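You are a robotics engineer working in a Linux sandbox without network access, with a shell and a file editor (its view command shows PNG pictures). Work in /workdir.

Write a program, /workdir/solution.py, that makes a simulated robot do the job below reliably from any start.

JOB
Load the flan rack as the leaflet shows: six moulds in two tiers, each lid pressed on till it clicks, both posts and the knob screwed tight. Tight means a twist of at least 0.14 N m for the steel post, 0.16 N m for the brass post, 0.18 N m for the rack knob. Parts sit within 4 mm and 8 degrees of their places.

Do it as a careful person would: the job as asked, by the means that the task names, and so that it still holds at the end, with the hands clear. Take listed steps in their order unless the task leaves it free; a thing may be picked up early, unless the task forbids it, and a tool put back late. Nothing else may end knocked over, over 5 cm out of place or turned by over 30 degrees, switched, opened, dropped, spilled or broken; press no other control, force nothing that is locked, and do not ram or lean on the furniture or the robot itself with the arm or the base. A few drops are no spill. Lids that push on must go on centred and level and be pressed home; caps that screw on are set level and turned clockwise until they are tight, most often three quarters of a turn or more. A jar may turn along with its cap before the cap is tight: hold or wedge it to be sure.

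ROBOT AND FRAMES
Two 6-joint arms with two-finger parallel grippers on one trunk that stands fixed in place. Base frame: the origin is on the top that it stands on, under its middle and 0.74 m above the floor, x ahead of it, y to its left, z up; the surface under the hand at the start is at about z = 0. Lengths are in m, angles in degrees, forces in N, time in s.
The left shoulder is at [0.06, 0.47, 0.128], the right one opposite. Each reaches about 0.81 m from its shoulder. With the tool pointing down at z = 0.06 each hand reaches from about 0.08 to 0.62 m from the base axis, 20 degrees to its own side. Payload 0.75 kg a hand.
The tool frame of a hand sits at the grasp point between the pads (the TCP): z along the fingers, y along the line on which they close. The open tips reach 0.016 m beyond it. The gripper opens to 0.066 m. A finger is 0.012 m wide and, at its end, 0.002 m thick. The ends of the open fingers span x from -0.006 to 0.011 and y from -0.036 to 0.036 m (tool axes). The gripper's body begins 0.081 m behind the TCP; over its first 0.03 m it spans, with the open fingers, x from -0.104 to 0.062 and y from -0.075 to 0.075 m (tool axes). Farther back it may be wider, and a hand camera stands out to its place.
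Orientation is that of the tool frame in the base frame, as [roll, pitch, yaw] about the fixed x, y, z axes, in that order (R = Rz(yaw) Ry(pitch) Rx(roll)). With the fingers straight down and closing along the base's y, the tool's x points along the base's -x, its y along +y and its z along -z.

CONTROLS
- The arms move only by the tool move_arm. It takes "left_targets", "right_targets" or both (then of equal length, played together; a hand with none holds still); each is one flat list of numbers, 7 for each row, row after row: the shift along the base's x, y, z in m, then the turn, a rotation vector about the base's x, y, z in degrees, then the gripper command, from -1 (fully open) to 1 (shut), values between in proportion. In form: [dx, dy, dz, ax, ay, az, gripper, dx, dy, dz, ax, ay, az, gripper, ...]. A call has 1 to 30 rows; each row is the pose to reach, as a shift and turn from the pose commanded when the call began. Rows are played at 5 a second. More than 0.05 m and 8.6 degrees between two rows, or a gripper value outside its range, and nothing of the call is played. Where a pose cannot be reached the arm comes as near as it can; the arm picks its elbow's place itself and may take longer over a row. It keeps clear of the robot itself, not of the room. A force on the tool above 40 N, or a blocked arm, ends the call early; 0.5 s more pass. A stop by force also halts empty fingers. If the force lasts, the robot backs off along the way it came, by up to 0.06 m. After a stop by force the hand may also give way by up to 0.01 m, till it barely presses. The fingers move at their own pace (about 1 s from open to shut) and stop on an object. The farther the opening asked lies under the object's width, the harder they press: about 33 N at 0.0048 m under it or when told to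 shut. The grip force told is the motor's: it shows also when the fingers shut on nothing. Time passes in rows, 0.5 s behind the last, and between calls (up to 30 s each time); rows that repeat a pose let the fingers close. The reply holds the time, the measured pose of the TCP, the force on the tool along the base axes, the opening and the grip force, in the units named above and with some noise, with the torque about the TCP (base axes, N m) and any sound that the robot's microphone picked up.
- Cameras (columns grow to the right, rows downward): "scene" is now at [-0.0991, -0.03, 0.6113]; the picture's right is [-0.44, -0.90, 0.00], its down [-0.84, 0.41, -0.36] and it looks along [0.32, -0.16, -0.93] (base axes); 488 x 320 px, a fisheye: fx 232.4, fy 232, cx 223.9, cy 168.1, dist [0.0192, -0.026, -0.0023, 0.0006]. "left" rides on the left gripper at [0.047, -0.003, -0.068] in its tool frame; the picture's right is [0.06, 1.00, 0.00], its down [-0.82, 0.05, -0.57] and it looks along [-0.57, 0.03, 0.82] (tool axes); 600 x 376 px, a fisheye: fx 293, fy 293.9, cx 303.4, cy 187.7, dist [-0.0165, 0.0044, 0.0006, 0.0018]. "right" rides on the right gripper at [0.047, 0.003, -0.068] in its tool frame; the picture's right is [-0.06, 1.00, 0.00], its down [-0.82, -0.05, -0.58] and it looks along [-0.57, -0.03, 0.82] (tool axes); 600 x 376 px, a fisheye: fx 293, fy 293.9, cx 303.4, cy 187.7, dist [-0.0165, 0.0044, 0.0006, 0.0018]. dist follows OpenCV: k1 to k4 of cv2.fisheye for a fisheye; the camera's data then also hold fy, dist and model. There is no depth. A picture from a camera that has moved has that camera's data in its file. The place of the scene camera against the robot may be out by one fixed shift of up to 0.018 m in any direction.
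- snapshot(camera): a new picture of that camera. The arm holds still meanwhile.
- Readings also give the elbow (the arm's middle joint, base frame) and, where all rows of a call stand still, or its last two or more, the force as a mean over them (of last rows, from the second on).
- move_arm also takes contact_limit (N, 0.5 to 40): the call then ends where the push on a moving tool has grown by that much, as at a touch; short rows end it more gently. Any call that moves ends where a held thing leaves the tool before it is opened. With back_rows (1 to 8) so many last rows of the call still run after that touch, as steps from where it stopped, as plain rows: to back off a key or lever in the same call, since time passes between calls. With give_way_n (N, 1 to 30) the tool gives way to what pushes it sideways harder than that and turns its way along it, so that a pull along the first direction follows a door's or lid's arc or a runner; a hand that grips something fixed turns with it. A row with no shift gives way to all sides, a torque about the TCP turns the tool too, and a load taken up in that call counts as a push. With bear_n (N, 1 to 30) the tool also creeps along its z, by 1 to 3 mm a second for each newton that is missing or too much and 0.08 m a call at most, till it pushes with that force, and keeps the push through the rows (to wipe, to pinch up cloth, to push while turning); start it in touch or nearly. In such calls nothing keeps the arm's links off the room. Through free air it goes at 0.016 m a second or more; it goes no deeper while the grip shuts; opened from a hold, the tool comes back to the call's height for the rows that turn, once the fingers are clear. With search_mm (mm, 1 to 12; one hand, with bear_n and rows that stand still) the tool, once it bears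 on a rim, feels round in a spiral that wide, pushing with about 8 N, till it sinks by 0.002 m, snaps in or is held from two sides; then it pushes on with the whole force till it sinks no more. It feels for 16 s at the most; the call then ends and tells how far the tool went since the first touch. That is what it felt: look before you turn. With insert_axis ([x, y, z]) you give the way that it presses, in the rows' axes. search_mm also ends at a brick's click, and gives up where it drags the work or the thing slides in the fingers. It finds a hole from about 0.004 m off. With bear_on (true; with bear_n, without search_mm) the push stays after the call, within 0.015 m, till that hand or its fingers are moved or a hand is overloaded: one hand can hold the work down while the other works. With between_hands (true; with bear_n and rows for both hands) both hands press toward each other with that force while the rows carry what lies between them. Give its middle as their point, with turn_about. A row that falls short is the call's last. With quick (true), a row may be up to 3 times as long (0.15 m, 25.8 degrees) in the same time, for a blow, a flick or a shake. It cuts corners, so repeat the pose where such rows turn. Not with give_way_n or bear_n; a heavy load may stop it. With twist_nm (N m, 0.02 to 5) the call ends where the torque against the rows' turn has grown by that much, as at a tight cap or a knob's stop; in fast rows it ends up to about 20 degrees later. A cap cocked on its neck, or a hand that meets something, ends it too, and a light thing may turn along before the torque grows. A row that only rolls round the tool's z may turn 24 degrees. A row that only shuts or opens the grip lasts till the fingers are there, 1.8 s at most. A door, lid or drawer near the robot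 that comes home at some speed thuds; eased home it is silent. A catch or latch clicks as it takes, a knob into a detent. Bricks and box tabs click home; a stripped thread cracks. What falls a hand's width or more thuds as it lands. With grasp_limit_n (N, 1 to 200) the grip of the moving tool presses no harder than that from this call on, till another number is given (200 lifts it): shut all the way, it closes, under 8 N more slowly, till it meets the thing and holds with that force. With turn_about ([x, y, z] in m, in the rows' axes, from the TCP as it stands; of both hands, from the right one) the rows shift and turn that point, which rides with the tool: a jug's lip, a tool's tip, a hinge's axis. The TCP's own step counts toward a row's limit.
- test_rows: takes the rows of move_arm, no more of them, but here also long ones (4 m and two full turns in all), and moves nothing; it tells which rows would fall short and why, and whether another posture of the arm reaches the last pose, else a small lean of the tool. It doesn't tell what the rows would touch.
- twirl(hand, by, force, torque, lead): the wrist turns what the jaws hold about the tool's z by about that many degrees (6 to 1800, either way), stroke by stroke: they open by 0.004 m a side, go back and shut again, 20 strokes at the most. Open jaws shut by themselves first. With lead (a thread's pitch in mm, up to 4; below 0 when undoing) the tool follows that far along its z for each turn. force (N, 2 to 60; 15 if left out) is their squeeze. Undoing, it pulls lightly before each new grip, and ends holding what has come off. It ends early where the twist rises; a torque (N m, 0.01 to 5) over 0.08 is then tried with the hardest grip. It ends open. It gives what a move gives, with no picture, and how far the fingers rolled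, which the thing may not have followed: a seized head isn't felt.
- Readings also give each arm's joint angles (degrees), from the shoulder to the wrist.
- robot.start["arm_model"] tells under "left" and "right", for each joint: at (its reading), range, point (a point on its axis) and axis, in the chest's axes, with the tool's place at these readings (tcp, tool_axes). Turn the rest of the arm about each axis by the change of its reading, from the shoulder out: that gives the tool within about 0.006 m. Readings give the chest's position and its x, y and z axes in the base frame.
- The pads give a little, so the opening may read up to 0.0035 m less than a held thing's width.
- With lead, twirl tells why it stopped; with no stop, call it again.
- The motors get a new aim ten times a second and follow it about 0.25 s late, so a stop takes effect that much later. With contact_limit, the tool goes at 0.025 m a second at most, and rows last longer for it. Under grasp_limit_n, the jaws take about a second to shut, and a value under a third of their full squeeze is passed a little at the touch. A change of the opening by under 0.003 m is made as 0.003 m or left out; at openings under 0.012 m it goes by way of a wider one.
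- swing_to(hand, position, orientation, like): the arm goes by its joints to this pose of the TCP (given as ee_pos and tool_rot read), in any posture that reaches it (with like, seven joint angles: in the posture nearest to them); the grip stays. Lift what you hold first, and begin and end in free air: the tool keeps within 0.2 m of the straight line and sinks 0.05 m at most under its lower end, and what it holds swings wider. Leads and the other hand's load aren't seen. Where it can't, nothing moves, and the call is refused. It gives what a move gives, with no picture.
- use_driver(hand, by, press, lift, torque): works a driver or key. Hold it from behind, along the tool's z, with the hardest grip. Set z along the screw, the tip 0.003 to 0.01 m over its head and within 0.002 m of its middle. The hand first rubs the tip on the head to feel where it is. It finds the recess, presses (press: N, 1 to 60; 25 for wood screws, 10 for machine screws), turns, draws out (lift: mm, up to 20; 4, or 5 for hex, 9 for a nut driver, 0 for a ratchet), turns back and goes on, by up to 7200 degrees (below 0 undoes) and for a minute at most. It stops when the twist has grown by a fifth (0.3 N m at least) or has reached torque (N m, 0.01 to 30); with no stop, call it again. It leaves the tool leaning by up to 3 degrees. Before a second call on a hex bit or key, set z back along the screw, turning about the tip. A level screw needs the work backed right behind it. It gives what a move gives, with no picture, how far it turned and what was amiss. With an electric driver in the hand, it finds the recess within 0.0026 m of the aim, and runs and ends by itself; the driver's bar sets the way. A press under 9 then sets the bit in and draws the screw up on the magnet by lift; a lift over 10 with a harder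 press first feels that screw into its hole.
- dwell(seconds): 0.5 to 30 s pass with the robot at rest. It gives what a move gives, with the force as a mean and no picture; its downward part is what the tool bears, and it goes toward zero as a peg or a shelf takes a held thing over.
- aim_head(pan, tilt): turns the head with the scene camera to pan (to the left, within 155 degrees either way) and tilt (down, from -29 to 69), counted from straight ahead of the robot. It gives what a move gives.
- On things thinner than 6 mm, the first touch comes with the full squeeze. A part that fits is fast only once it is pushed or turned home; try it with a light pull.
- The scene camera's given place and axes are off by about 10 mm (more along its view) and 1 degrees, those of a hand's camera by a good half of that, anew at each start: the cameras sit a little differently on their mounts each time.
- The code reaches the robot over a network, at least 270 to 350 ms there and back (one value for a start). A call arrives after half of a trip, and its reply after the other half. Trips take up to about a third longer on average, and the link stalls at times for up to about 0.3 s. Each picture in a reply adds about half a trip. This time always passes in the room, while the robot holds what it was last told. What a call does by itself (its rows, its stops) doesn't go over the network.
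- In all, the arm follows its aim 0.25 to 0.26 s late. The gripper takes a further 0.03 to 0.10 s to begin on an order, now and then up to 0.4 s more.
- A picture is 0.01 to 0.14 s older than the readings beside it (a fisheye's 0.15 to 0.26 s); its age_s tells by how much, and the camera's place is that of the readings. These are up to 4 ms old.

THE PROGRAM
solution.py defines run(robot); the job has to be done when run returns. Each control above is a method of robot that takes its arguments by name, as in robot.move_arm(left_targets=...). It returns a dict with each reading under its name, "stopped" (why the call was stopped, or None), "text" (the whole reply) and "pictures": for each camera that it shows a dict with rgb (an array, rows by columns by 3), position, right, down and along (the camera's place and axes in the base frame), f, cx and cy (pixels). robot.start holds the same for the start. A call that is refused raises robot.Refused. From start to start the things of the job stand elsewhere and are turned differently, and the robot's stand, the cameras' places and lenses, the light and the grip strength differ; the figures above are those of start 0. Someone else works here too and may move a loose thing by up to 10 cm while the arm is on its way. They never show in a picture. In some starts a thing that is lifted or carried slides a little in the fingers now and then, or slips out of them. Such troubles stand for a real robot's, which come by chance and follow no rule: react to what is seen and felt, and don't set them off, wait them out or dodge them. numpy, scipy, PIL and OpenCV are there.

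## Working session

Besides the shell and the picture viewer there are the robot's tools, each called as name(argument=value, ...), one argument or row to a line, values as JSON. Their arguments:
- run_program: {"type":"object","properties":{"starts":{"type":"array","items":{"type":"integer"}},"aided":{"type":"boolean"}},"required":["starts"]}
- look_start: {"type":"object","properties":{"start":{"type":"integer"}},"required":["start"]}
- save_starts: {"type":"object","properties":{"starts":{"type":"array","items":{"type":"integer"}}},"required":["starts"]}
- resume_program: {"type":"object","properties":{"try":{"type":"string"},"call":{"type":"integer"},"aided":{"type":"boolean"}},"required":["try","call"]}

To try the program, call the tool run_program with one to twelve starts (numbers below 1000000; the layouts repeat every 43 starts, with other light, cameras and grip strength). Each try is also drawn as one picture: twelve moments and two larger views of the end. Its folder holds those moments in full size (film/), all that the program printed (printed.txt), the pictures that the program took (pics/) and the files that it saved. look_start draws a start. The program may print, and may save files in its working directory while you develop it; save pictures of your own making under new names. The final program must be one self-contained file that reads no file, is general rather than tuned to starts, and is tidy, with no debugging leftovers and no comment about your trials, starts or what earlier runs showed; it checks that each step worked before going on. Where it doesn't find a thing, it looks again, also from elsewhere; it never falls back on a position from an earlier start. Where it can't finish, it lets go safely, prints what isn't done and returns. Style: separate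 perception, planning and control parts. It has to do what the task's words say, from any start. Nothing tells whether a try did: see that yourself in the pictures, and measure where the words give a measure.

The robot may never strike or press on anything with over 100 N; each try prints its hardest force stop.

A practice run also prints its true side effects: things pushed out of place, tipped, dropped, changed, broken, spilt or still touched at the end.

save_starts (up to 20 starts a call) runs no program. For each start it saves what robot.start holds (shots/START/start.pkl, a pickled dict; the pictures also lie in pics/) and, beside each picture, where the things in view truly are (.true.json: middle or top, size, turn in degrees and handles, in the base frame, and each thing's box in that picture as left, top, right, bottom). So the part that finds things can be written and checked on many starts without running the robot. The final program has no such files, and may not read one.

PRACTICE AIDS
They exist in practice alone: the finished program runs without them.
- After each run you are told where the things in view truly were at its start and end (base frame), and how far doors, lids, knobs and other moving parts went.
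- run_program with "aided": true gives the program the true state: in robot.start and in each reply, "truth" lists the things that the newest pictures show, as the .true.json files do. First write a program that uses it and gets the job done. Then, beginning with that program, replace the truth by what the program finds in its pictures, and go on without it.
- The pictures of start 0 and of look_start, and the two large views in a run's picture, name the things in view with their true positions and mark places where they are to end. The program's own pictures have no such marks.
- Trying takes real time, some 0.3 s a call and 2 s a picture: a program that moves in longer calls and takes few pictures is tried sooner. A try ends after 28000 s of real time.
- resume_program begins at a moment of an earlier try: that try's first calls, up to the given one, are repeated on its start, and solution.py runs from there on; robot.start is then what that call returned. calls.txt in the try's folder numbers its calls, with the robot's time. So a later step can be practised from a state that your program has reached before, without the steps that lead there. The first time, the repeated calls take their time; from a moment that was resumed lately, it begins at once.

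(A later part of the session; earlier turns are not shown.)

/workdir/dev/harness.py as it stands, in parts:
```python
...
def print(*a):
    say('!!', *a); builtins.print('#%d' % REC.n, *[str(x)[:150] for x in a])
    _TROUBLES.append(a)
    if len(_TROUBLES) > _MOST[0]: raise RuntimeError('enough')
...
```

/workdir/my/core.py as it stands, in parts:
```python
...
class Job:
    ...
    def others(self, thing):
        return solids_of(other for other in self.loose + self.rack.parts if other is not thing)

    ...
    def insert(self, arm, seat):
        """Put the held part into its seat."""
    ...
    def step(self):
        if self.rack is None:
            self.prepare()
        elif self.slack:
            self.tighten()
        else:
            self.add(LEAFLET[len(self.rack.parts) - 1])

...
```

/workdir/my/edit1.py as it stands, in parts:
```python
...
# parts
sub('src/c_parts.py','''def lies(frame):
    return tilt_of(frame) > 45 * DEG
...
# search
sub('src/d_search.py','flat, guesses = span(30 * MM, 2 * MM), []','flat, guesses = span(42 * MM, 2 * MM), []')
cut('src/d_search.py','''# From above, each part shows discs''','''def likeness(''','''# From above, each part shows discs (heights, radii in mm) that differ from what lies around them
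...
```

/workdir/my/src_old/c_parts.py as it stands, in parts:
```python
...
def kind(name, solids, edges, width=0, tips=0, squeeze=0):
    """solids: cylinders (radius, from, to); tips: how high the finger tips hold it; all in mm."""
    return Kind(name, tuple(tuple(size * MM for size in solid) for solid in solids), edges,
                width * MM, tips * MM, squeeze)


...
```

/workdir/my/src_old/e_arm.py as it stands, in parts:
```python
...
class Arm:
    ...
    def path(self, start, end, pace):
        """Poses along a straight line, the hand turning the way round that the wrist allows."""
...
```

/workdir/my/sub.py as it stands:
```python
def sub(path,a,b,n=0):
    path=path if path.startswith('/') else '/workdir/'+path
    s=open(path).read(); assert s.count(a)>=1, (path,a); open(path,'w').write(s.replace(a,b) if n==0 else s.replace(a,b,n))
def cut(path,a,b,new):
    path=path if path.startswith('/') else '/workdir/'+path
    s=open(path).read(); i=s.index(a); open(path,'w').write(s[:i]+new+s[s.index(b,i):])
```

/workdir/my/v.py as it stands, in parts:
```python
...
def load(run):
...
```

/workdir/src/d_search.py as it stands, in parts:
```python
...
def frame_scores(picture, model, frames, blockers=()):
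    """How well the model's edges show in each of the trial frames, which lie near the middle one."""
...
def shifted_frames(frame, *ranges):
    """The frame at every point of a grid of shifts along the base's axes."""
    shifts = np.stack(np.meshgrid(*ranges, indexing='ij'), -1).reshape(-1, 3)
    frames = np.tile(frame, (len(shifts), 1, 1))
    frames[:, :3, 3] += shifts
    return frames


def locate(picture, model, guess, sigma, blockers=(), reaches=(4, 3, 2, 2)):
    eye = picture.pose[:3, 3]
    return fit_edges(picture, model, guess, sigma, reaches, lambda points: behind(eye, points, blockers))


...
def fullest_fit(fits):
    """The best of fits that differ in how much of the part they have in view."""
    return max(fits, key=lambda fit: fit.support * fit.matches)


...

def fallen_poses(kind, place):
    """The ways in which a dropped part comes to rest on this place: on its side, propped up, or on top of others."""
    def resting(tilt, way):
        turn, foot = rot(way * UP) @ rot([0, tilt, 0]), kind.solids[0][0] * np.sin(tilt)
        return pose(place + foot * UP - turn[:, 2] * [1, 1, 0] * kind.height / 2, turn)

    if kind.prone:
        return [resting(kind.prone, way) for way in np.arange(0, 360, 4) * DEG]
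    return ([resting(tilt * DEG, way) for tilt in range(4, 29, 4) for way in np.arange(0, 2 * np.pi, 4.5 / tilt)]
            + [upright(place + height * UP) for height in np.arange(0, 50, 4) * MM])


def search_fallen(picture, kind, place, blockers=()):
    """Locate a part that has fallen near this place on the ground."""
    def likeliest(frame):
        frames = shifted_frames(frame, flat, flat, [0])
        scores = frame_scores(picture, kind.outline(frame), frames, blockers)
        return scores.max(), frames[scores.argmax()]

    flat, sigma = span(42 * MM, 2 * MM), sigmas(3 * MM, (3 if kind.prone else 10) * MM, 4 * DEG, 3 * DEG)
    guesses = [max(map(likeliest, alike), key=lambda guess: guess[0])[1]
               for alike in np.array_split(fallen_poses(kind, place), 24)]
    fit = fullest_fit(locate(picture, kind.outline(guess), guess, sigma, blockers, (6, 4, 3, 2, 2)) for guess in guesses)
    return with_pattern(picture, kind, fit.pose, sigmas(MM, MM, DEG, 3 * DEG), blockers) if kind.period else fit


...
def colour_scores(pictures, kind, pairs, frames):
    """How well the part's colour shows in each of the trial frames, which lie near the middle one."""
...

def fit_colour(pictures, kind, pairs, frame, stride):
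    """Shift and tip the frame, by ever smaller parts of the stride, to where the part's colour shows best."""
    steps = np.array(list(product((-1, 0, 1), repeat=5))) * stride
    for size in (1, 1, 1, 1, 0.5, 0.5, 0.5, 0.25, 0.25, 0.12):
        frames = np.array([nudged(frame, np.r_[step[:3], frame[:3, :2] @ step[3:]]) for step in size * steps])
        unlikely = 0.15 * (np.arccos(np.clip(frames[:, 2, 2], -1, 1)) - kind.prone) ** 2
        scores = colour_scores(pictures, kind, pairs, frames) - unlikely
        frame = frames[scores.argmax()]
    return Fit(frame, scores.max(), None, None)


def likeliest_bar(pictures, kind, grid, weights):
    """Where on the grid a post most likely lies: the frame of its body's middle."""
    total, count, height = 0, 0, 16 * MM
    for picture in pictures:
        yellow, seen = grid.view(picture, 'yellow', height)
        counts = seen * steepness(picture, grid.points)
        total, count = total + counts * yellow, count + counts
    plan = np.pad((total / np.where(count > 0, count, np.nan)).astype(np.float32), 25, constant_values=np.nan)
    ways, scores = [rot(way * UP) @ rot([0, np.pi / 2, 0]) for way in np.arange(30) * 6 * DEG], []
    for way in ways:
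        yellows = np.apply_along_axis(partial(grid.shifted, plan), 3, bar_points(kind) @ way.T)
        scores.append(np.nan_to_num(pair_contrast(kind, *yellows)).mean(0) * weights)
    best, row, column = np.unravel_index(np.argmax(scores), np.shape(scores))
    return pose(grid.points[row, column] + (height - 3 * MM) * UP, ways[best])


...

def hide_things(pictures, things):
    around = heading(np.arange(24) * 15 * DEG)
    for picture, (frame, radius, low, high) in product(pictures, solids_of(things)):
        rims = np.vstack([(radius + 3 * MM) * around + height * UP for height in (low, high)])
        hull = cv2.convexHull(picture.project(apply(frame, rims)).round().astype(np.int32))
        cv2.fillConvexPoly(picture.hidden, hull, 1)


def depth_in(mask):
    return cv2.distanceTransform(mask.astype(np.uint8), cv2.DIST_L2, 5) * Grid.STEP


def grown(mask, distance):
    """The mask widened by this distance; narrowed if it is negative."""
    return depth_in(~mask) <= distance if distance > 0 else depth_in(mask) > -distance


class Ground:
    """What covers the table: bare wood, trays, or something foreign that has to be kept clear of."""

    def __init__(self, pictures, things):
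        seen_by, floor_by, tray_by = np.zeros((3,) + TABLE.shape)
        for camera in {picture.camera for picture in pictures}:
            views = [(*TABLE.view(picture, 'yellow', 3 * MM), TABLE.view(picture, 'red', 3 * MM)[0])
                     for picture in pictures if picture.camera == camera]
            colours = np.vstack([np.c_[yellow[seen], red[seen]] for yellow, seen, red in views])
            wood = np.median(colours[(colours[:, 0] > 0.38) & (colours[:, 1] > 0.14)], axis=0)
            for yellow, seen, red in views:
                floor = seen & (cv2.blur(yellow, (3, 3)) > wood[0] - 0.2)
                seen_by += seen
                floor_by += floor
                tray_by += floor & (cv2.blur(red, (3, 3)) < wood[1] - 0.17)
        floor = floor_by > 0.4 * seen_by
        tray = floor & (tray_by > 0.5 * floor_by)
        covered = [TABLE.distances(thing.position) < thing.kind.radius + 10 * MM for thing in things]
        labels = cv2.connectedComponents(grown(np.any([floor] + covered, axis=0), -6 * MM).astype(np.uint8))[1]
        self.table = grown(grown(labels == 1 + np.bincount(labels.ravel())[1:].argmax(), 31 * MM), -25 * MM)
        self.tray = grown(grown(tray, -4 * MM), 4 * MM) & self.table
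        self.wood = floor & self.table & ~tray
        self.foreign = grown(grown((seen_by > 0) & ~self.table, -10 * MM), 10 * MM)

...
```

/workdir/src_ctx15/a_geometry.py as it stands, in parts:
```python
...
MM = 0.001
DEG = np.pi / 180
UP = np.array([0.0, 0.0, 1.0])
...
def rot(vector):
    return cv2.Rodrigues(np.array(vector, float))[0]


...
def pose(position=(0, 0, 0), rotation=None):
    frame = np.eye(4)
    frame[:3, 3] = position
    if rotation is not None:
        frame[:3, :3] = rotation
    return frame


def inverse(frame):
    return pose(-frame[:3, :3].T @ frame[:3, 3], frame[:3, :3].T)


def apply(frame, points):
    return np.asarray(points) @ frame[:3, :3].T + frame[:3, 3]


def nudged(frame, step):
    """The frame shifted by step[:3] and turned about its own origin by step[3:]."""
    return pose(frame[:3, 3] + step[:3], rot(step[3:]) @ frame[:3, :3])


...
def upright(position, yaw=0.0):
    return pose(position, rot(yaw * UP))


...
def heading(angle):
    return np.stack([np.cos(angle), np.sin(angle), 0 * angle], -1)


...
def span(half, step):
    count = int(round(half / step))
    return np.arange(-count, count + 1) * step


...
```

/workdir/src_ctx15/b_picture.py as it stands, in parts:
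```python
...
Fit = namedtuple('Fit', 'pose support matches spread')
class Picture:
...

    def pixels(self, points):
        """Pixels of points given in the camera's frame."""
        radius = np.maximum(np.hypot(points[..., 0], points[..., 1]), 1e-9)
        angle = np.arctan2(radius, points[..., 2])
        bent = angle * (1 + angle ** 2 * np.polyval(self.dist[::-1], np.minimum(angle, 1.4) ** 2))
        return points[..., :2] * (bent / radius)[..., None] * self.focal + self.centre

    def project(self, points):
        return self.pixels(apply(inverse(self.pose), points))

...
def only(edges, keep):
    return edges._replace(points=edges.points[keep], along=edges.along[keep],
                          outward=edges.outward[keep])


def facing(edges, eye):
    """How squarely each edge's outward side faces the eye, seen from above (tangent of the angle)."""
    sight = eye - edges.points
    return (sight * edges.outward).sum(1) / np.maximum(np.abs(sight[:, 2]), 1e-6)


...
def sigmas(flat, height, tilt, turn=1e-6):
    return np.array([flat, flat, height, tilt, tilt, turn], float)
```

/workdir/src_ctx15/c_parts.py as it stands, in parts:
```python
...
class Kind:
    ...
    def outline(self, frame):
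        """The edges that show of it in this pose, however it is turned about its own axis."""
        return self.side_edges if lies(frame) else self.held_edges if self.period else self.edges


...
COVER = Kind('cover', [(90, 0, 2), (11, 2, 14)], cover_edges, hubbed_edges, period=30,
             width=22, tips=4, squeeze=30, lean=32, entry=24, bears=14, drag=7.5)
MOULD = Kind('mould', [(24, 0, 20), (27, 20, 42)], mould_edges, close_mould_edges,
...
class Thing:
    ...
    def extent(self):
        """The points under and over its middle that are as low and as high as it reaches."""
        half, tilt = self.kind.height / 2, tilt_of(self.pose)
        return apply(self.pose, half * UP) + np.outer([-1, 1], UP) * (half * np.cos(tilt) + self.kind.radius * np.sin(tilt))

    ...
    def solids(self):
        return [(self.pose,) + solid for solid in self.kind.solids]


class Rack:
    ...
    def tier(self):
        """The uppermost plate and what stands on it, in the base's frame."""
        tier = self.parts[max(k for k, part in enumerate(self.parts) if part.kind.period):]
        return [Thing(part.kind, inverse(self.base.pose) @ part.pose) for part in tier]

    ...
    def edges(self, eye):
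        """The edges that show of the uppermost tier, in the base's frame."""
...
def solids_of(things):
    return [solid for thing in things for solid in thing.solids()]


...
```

```bash
cd /workdir && cat src/a_geometry.py; cat > /tmp/q.py <<'E'
import sys; sys.path.insert(0,'/workdir/my')
from v import load
L,C=load('040_start30')
for n in (457,458,459,470,471,909,910,911,922,923):
    c=C[n]; r=c['r']; print(n,c['name'],len(r.get('truth',[])),[t['name'] for t in r.get('truth',[]) if 'mould' not in t['name']])
print(C[922]['r']['truth'][-1])
E
python /tmp/q.py
```

```text
"""Load the flan rack: two tiers of three lidded moulds, two posts, shelf, cover and knob.

The file has five parts: geometry, perception, planning, control and the job itself.
Poses are 4 x 4 matrices in the robot's base frame; lengths are in m, angles in rad.
"""
from collections import namedtuple
from functools import partial
from itertools import product

import cv2
import numpy as np
from scipy.ndimage import gaussian_filter1d, maximum_filter1d
from scipy.optimize import least_squares
from scipy.spatial.transform import Rotation

# ======================================================================================
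# Geometry
# ======================================================================================
MM = 0.001
DEG = np.pi / 180
UP = np.array([0.0, 0.0, 1.0])


class Trouble(Exception):
    """A step did not work."""


def rot(vector):
    return cv2.Rodrigues(np.array(vector, float))[0]


def rotvec(matrix):
    return Rotation.from_matrix(matrix).as_rotvec()


def pose(position=(0, 0, 0), rotation=None):
    frame = np.eye(4)
    frame[:3, 3] = position
    if rotation is not None:
        frame[:3, :3] = rotation
    return frame


def inverse(frame):
    return pose(-frame[:3, :3].T @ frame[:3, 3], frame[:3, :3].T)


def apply(frame, points):
    return np.asarray(points) @ frame[:3, :3].T + frame[:3, 3]


def nudged(frame, step):
    """The frame shifted by step[:3] and turned about its own origin by step[3:]."""
    return pose(frame[:3, 3] + step[:3], rot(step[3:]) @ frame[:3, :3])


def step_between(start, end):
    return np.r_[end[:3, 3] - start[:3, 3], rotvec(end[:3, :3] @ start[:3, :3].T)]


def raised(frame, height):
    return pose(frame[:3, 3] + height * UP, frame[:3, :3])


def upright(position, yaw=0.0):
    return pose(position, rot(yaw * UP))


def yaw_of(frame):
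    return np.arctan2(frame[1, 0] - frame[0, 1], frame[0, 0] + frame[1, 1])


def tilt_of(frame):
    return np.arccos(np.clip(frame[2, 2], -1, 1))


def wrap(angle, period=2 * np.pi):
    return (angle + period / 2) % period - period / 2


def heading(angle):
    return np.stack([np.cos(angle), np.sin(angle), 0 * angle], -1)


def flat_distance(a, b):
    return np.hypot(a[0] - b[0], a[1] - b[1])


def span(half, step):
    count = int(round(half / step))
    return np.arange(-count, count + 1) * step


def turned(frame, yaw):
    """The frame turned about its own z."""
    return frame @ upright((0, 0, 0), yaw)


def tool_rotation(yaw, lean=0.0):
    """Fingers down, the camera looking toward yaw, the tips leaning that way by lean."""
    return rot(yaw * UP) @ rot([0, -lean, 0]) @ np.diag([-1.0, 1.0, -1.0])


def tool_yaw(tool):
    return yaw_of(tool[:3, :3] @ tool_rotation(0))


class Kinematics:
    """The six moving joints of one arm, from the robot's own arm model.

    swing and spin tell which way the first joint turns about the vertical, and the last about the tool's z.
    """

    JOINTS = [0, 1, 3, 4, 5, 6]
    STRAIGHTEST = 14 * DEG

    def __init__(self, model, chest):
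        def pick(key):
            return np.array(model[key], float)[self.JOINTS]
        self.home = pick('at') * DEG
        self.points = pick('point') + chest
        self.axes = pick('axis') / np.linalg.norm(pick('axis'), axis=1)[:, None]
        self.low, self.high = pick('range').T * DEG
        axes = Rotation.from_matrix(np.array(model['tool_axes']).T).as_matrix()
        self.tool = pose(np.array(model['tcp']) + chest, axes)
        self.axes[5] = axes[:, 2] * np.sign(self.axes[5] @ axes[:, 2])
        self.points[5] = self.tool[:3, 3]
        self.shoulder = self.points[1]
        self.swing, self.spin = np.sign(self.axes[0, 2]), np.sign(self.axes[5] @ axes[:, 2])
        self.wrist = np.r_[apply(inverse(self.tool), self.points[4]), 1]
        self.longest = self.stretch(self.forward(np.r_[self.home[:2], self.STRAIGHTEST, self.home[3:]]))

    def chain(self, q):
        """The tool's pose and its Jacobian."""
        turn, shift, points, axes = np.eye(3), np.zeros(3), [], []
        for axis, point, angle in zip(self.axes, self.points, q - self.home):
            points.append(turn @ point + shift)
            axes.append(turn @ axis)
            turn = turn @ rot(axis * angle)
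            shift = points[-1] - turn @ point
        tool = pose(shift, turn) @ self.tool
        return tool, np.vstack([np.cross(axes, tool[:3, 3] - points).T, np.array(axes).T])

    def forward(self, q):
        return self.chain(q)[0]

    def stretch(self, tools):
        """How far from the shoulder the wrist is at these tool poses."""
        return np.linalg.norm((tools @ self.wrist)[..., :3] - self.shoulder, axis=-1)

    def drawn_in(self, tool, spare=0.0):
        """The pose, shifted level toward the shoulder if need be, so that the arm has this much reach to spare."""
        wrist = (tool @ self.wrist)[:3]
        reach = np.sqrt(max((self.longest - spare) ** 2 - (wrist[2] - self.shoulder[2]) ** 2, 0))
        return pose(min(reach - flat_distance(wrist, self.shoulder), 0) * heading(self.azimuth(wrist))) @ tool

    def bends(self, tools):
        """By how much the wrist is bent at these poses; negative where the forearm has to roll over for it."""
        upper, fore = (np.linalg.norm(np.cross(self.points[k] - self.points[2], self.axes[2])) for k in (1, 4))
        wrists, length = tools @ self.wrist, self.stretch(tools)
        slope = np.arcsin((wrists[:, 2] - self.shoulder[2]) / length) - np.arccos(
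            np.minimum((fore ** 2 + length ** 2 - upper ** 2) / (2 * fore * length), 1))
        ahead, up = (tools[:, :3, 2] * heading(self.azimuth(wrists.T))).sum(1), tools[:, 2, 2]
        along, down = ahead * np.cos(slope) + up * np.sin(slope), ahead * np.sin(slope) - up * np.cos(slope)
        return np.arccos(np.clip(along, -1, 1)) * np.sign(down + 0.1)

    def azimuth(self, point):
        return np.arctan2(point[1] - self.shoulder[1], point[0] - self.shoulder[0])

    def roll(self, tool):
        """How far the camera looks away from the direction in which the arm reaches."""
        return wrap(tool_yaw(tool) - self.azimuth(tool @ self.wrist))

    def solve(self, target, seed):
        """Joint angles near the seed that give this pose, or None."""
        q = np.array(seed, float)
        for _ in range(25):
            tool, jacobian = self.chain(q)
            error = step_between(tool, target)
            if np.abs(error).max() < 1e-6:
                return q
            change = np.linalg.solve(jacobian.T @ jacobian + 1e-7 * np.eye(6), jacobian.T @ error)
            q += change * min(1.0, 0.5 / np.abs(change).max())
        return None
457 move_arm 16 ['flan rack base', 'rack shelf', 'rack cover', 'steel post']
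458 snapshot 16 ['flan rack base', 'rack shelf', 'rack cover', 'steel post']
459 move_arm 16 ['flan rack base', 'rack shelf', 'rack cover', 'steel post']
470 snapshot 16 ['flan rack base', 'rack shelf', 'rack cover', 'steel post']
471 move_arm 16 ['flan rack base', 'rack shelf', 'rack cover', 'steel post']
909 move_arm 16 ['flan rack base', 'rack shelf', 'rack cover', 'steel post']
910 snapshot 16 ['flan rack base', 'rack shelf', 'rack cover', 'steel post']
911 move_arm 16 ['flan rack base', 'rack shelf', 'rack cover', 'steel post']
922 snapshot 16 ['flan rack base', 'rack shelf', 'rack cover', 'steel post']
923 move_arm 16 ['flan rack base', 'rack shelf', 'rack cover', 'steel post']
{'name': 'steel post', 'centre': [0.343, -0.07, 0.06], 'size': [0.019, 0.019, 0.092], 'yaw': -96.0, 'tilt': 0, 'foot_top_z': [0.014, 0.106]}
```

```bash
cd /workdir && cat > /tmp/e.py <<'E'
import sys; sys.path.insert(0,'/workdir/my')
from sub import *
sub('src/c_parts.py','drag=7.5','drag=10')
sub('src/a_geometry.py','from functools import partial','from copy import copy\nfrom functools import partial')
sub('src/b_picture.py','''    def pixels(self, points):
''','''    def reduced(self):
        """The picture at a third of its size."""
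        small = copy(self)
        small.rgb, small.hidden = (cv2.blur(image, (3, 3))[::3, ::3].copy() for image in (self.rgb, self.hidden))
        small.focal, small.centre, small.channels = self.focal / 3, self.centre / 3, {}
        return small

    def pixels(self, points):
''')
cut('src/d_search.py','def fallen_poses','def search_fallen','''def resting(kind, place, tilt, way):
    """The pose of a part that touches the ground near this place, tilted by so much toward this heading."""
    turn, foot = rot(way * UP) @ rot([0, tilt, 0]), kind.solids[0][0] * np.sin(tilt)
    return pose(place + foot * UP - turn[:, 2] * [1, 1, 0] * kind.height / 2, turn)


def propped_poses(kind, place, most, step):
    """Poses about a step apart that are tilted every way, by so much at most."""
    return [resting(kind, place, ring * step, way) for ring in range(round(most / step) + 1)
            for way in np.linspace(0, 2 * np.pi, max(6 * ring, 1), endpoint=False)]


def fallen_poses(kind, place):
    """The ways in which a dropped part comes to rest on this place: on its side, propped up, or on top of others."""
    if kind.prone:
        return [resting(kind, place, kind.prone, way) for way in np.arange(0, 360, 4) * DEG]
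    return propped_poses(kind, place, 28 * DEG, 4 * DEG) + [upright(place + k * 4 * MM * UP) for k in range(1, 13)]


''')
cut('src/d_search.py','def fit_colour','def likeliest_bar','''def climb(scores_of, frame, stride):
    """Shift and tip the frame, by ever smaller parts of the stride, to where it scores best."""
    steps = np.array(list(product((-1, 0, 1), repeat=5))) * stride
    for size in (1, 1, 1, 1, 0.5, 0.5, 0.5, 0.25, 0.25, 0.12):
        frames = np.array([nudged(frame, np.r_[step[:3], frame[:3, :2] @ step[3:]]) for step in size * steps])
        scores = scores_of(frames)
        frame = frames[scores.argmax()]
    return Fit(frame, scores.max(), None, None)


def fit_colour(pictures, kind, pairs, frame, stride):
    """Fit the frame so that the part's colour shows best."""
    def scores_of(frames):
        unlikely = 0.15 * (np.arccos(np.clip(frames[:, 2, 2], -1, 1)) - kind.prone) ** 2
        return colour_scores(pictures, kind, pairs, frames) - unlikely

    return climb(scores_of, frame, stride)


''')
cut('src/d_search.py','def hide_things','def depth_in','''def hide_things(pictures, things):
    around = heading(np.arange(24) * 15 * DEG)
    for picture, (frame, radius, low, high) in product(pictures, solids_of(things)):
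        rims = np.vstack([(radius + 3 * MM) * around + height * UP for height in (low, high)])
        hull = cv2.convexHull(picture.project(apply(frame, rims)).round().astype(np.int32))
        cv2.fillConvexPoly(picture.hidden, hull, 1)


def locate_in_all(pictures, kind, guess, blockers):
    """Locate a part by several pictures together, from a guess that may be off by ten degrees and some millimetres."""
    def scores_in(views, frames):
        return sum(frame_scores(view, model, frames @ inverse(middle), blockers) for view in views)

    model = kind.outline(guess)
    middle = pose(np.vstack([edges.points for edges in model(np.ones(3))]).mean(0) * UP)
    for views, size in (([picture.reduced() for picture in pictures], 2), (pictures, 1)):
        guess = climb(partial(scores_in, views), guess @ middle, size * sigmas(MM, 1.5 * MM, 2 * DEG)[:5]).pose @ inverse(middle)
    fits = [locate(picture, model, guess, sigmas(MM, MM, DEG), blockers, (3, 2)) for picture in pictures]
    return Fit(guess, np.mean([fit.support for fit in fits]), np.mean([fit.matches for fit in fits]), None)


def search_stray(pictures, kind, rack):
    """Locate a small part that has fallen on the uppermost tier of the rack."""
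    plate, *standing = rack.parts[-len(rack.tier()):]
    hide_things(pictures, [part for part in standing if part.kind is kind])
    views, flat = [picture.reduced() for picture in pictures], span(85 * MM, 5 * MM)
    place = plate.position + plate.kind.solids[0][2] * UP
    heights = np.arange(0, max([8 * MM] + [part.extent[1, 2] - place[2] for part in standing if not part.kind.twist]), 7 * MM)

    def likeliest(frame):
        frames = shifted_frames(frame, flat, flat, heights)
        scores = sum(frame_scores(view, thinned(kind.outline(frame)), frames) for view in views)
        return scores.max(), frames[scores.argmax()]

    fits = []
    for frames in [propped_poses(kind, place, 45 * DEG, 15 * DEG)] + [fallen_poses(kind, place)[::3]] * bool(kind.prone):
        guesses = sorted(map(likeliest, frames), key=lambda guess: -guess[0])
        fits += [locate_in_all(pictures, kind, guess, solids_of(standing)) for _, guess in guesses[:4]]
    return fullest_fit(fits)


''')
sub('src/b_picture.py','''def facing(edges, eye):''','''def thinned(model):
    return lambda eye: [only(edges, slice(None, None, 3)) for edges in model(eye)]


def facing(edges, eye):''')
E
python /tmp/e.py && sh my/build.sh && cat my/st.py | head -40; cat my/prop.py | head -50
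```

```text
"""Load a saved state of a run into a Job (no robot)."""
import sys,gzip,pickle; sys.path.insert(0,'/workdir/my')
import core
from core import *
np.set_printoptions(precision=1,suppress=True,linewidth=200,sign=' ')
class R:
    class Refused(Exception): pass
class U(pickle.Unpickler):
    def persistent_load(s,i): return R if i[0]=='robot' else next(k for k in list(STOCK)+[BASE] if k.name==i[1])
def state(run,n):
    import cv2
    r=pickle.load(open('/workdir/runs/%s/log.pkl'%run,'rb'))['r']; R.start=r
    job=Job(R); d=U(gzip.open('/workdir/runs/%s/state_%d.pkl'%(run,n))).load()
    things=[Thing(t['kind'],t['pose']) for t in d['things']]
    for t,x in zip(things,d['things']): t.__dict__.update(x)
    job.loose,parts=things[:d['nloose']],things[d['nloose']:]
    job.rack=Rack(parts[0]); job.rack.parts,job.rack.level=parts,d['level']
    job.ground=Ground.__new__(Ground); job.ground.__dict__.update(d['ground']); job.__dict__.update(d['rest'])
    for a,x in zip(job.arms,d['arms']): a.__dict__.update(x)
    return job
def text(m): return '%s lean %.0f yaw %.0f cost %.0f'%(m.arm.side[0],tilt_of(-m.grasp)/DEG,tool_yaw(m.thing.pose@m.grasp)/DEG,m.cost) if m else '-'
from ly import *
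import time
def true(run,n,name):
    L,C=log(run)
    for k in range(n,0,-1):
        for t in ((C.get(k) or {}).get('r') or {}).get('truth') or []:
            if t['name']==name: return t
_f,_b=core.fit_colour,core.best_sighting
def fc(P,k,pairs,frame,s):
    r=_f(P,k,pairs,frame,s); print('   from',frame[:3,3]/MM,'to',r.pose[:3,3]/MM,'tilt %.0f score %.2f'%(tilt_of(r.pose)/DEG,r.support)); return r
def bs(*a):
    r=_b(*a); print('      ->',r.pose[:3,3]/MM,'tilt %.0f sup %.2f n %d'%(tilt_of(r.pose)/DEG,r.support,r.matches)); return r
if __name__=='__main__':
  if sys.argv[1]=='v': core.fit_colour,core.best_sighting=fc,bs
  for a in sys.argv[2:]:
    run,n,k=a.split(','); n=int(n); kind=dict(s=SHELF,c=COVER)[k]
    job,P,_=survey(run,n); t=true(run,n,'rack '+kind.name); t0=time.process_time()
    r=search_propped_plate(P,kind)
    print(run,n,'true',np.array(t['centre'])/MM,t['tilt'],'found',apply(r.pose,7*MM*UP)/MM,'tilt %.0f sup %.2f n %d  %.0fs'%(tilt_of(r.pose)/DEG,r.support,r.matches,time.process_time()-t0),flush=True)
```

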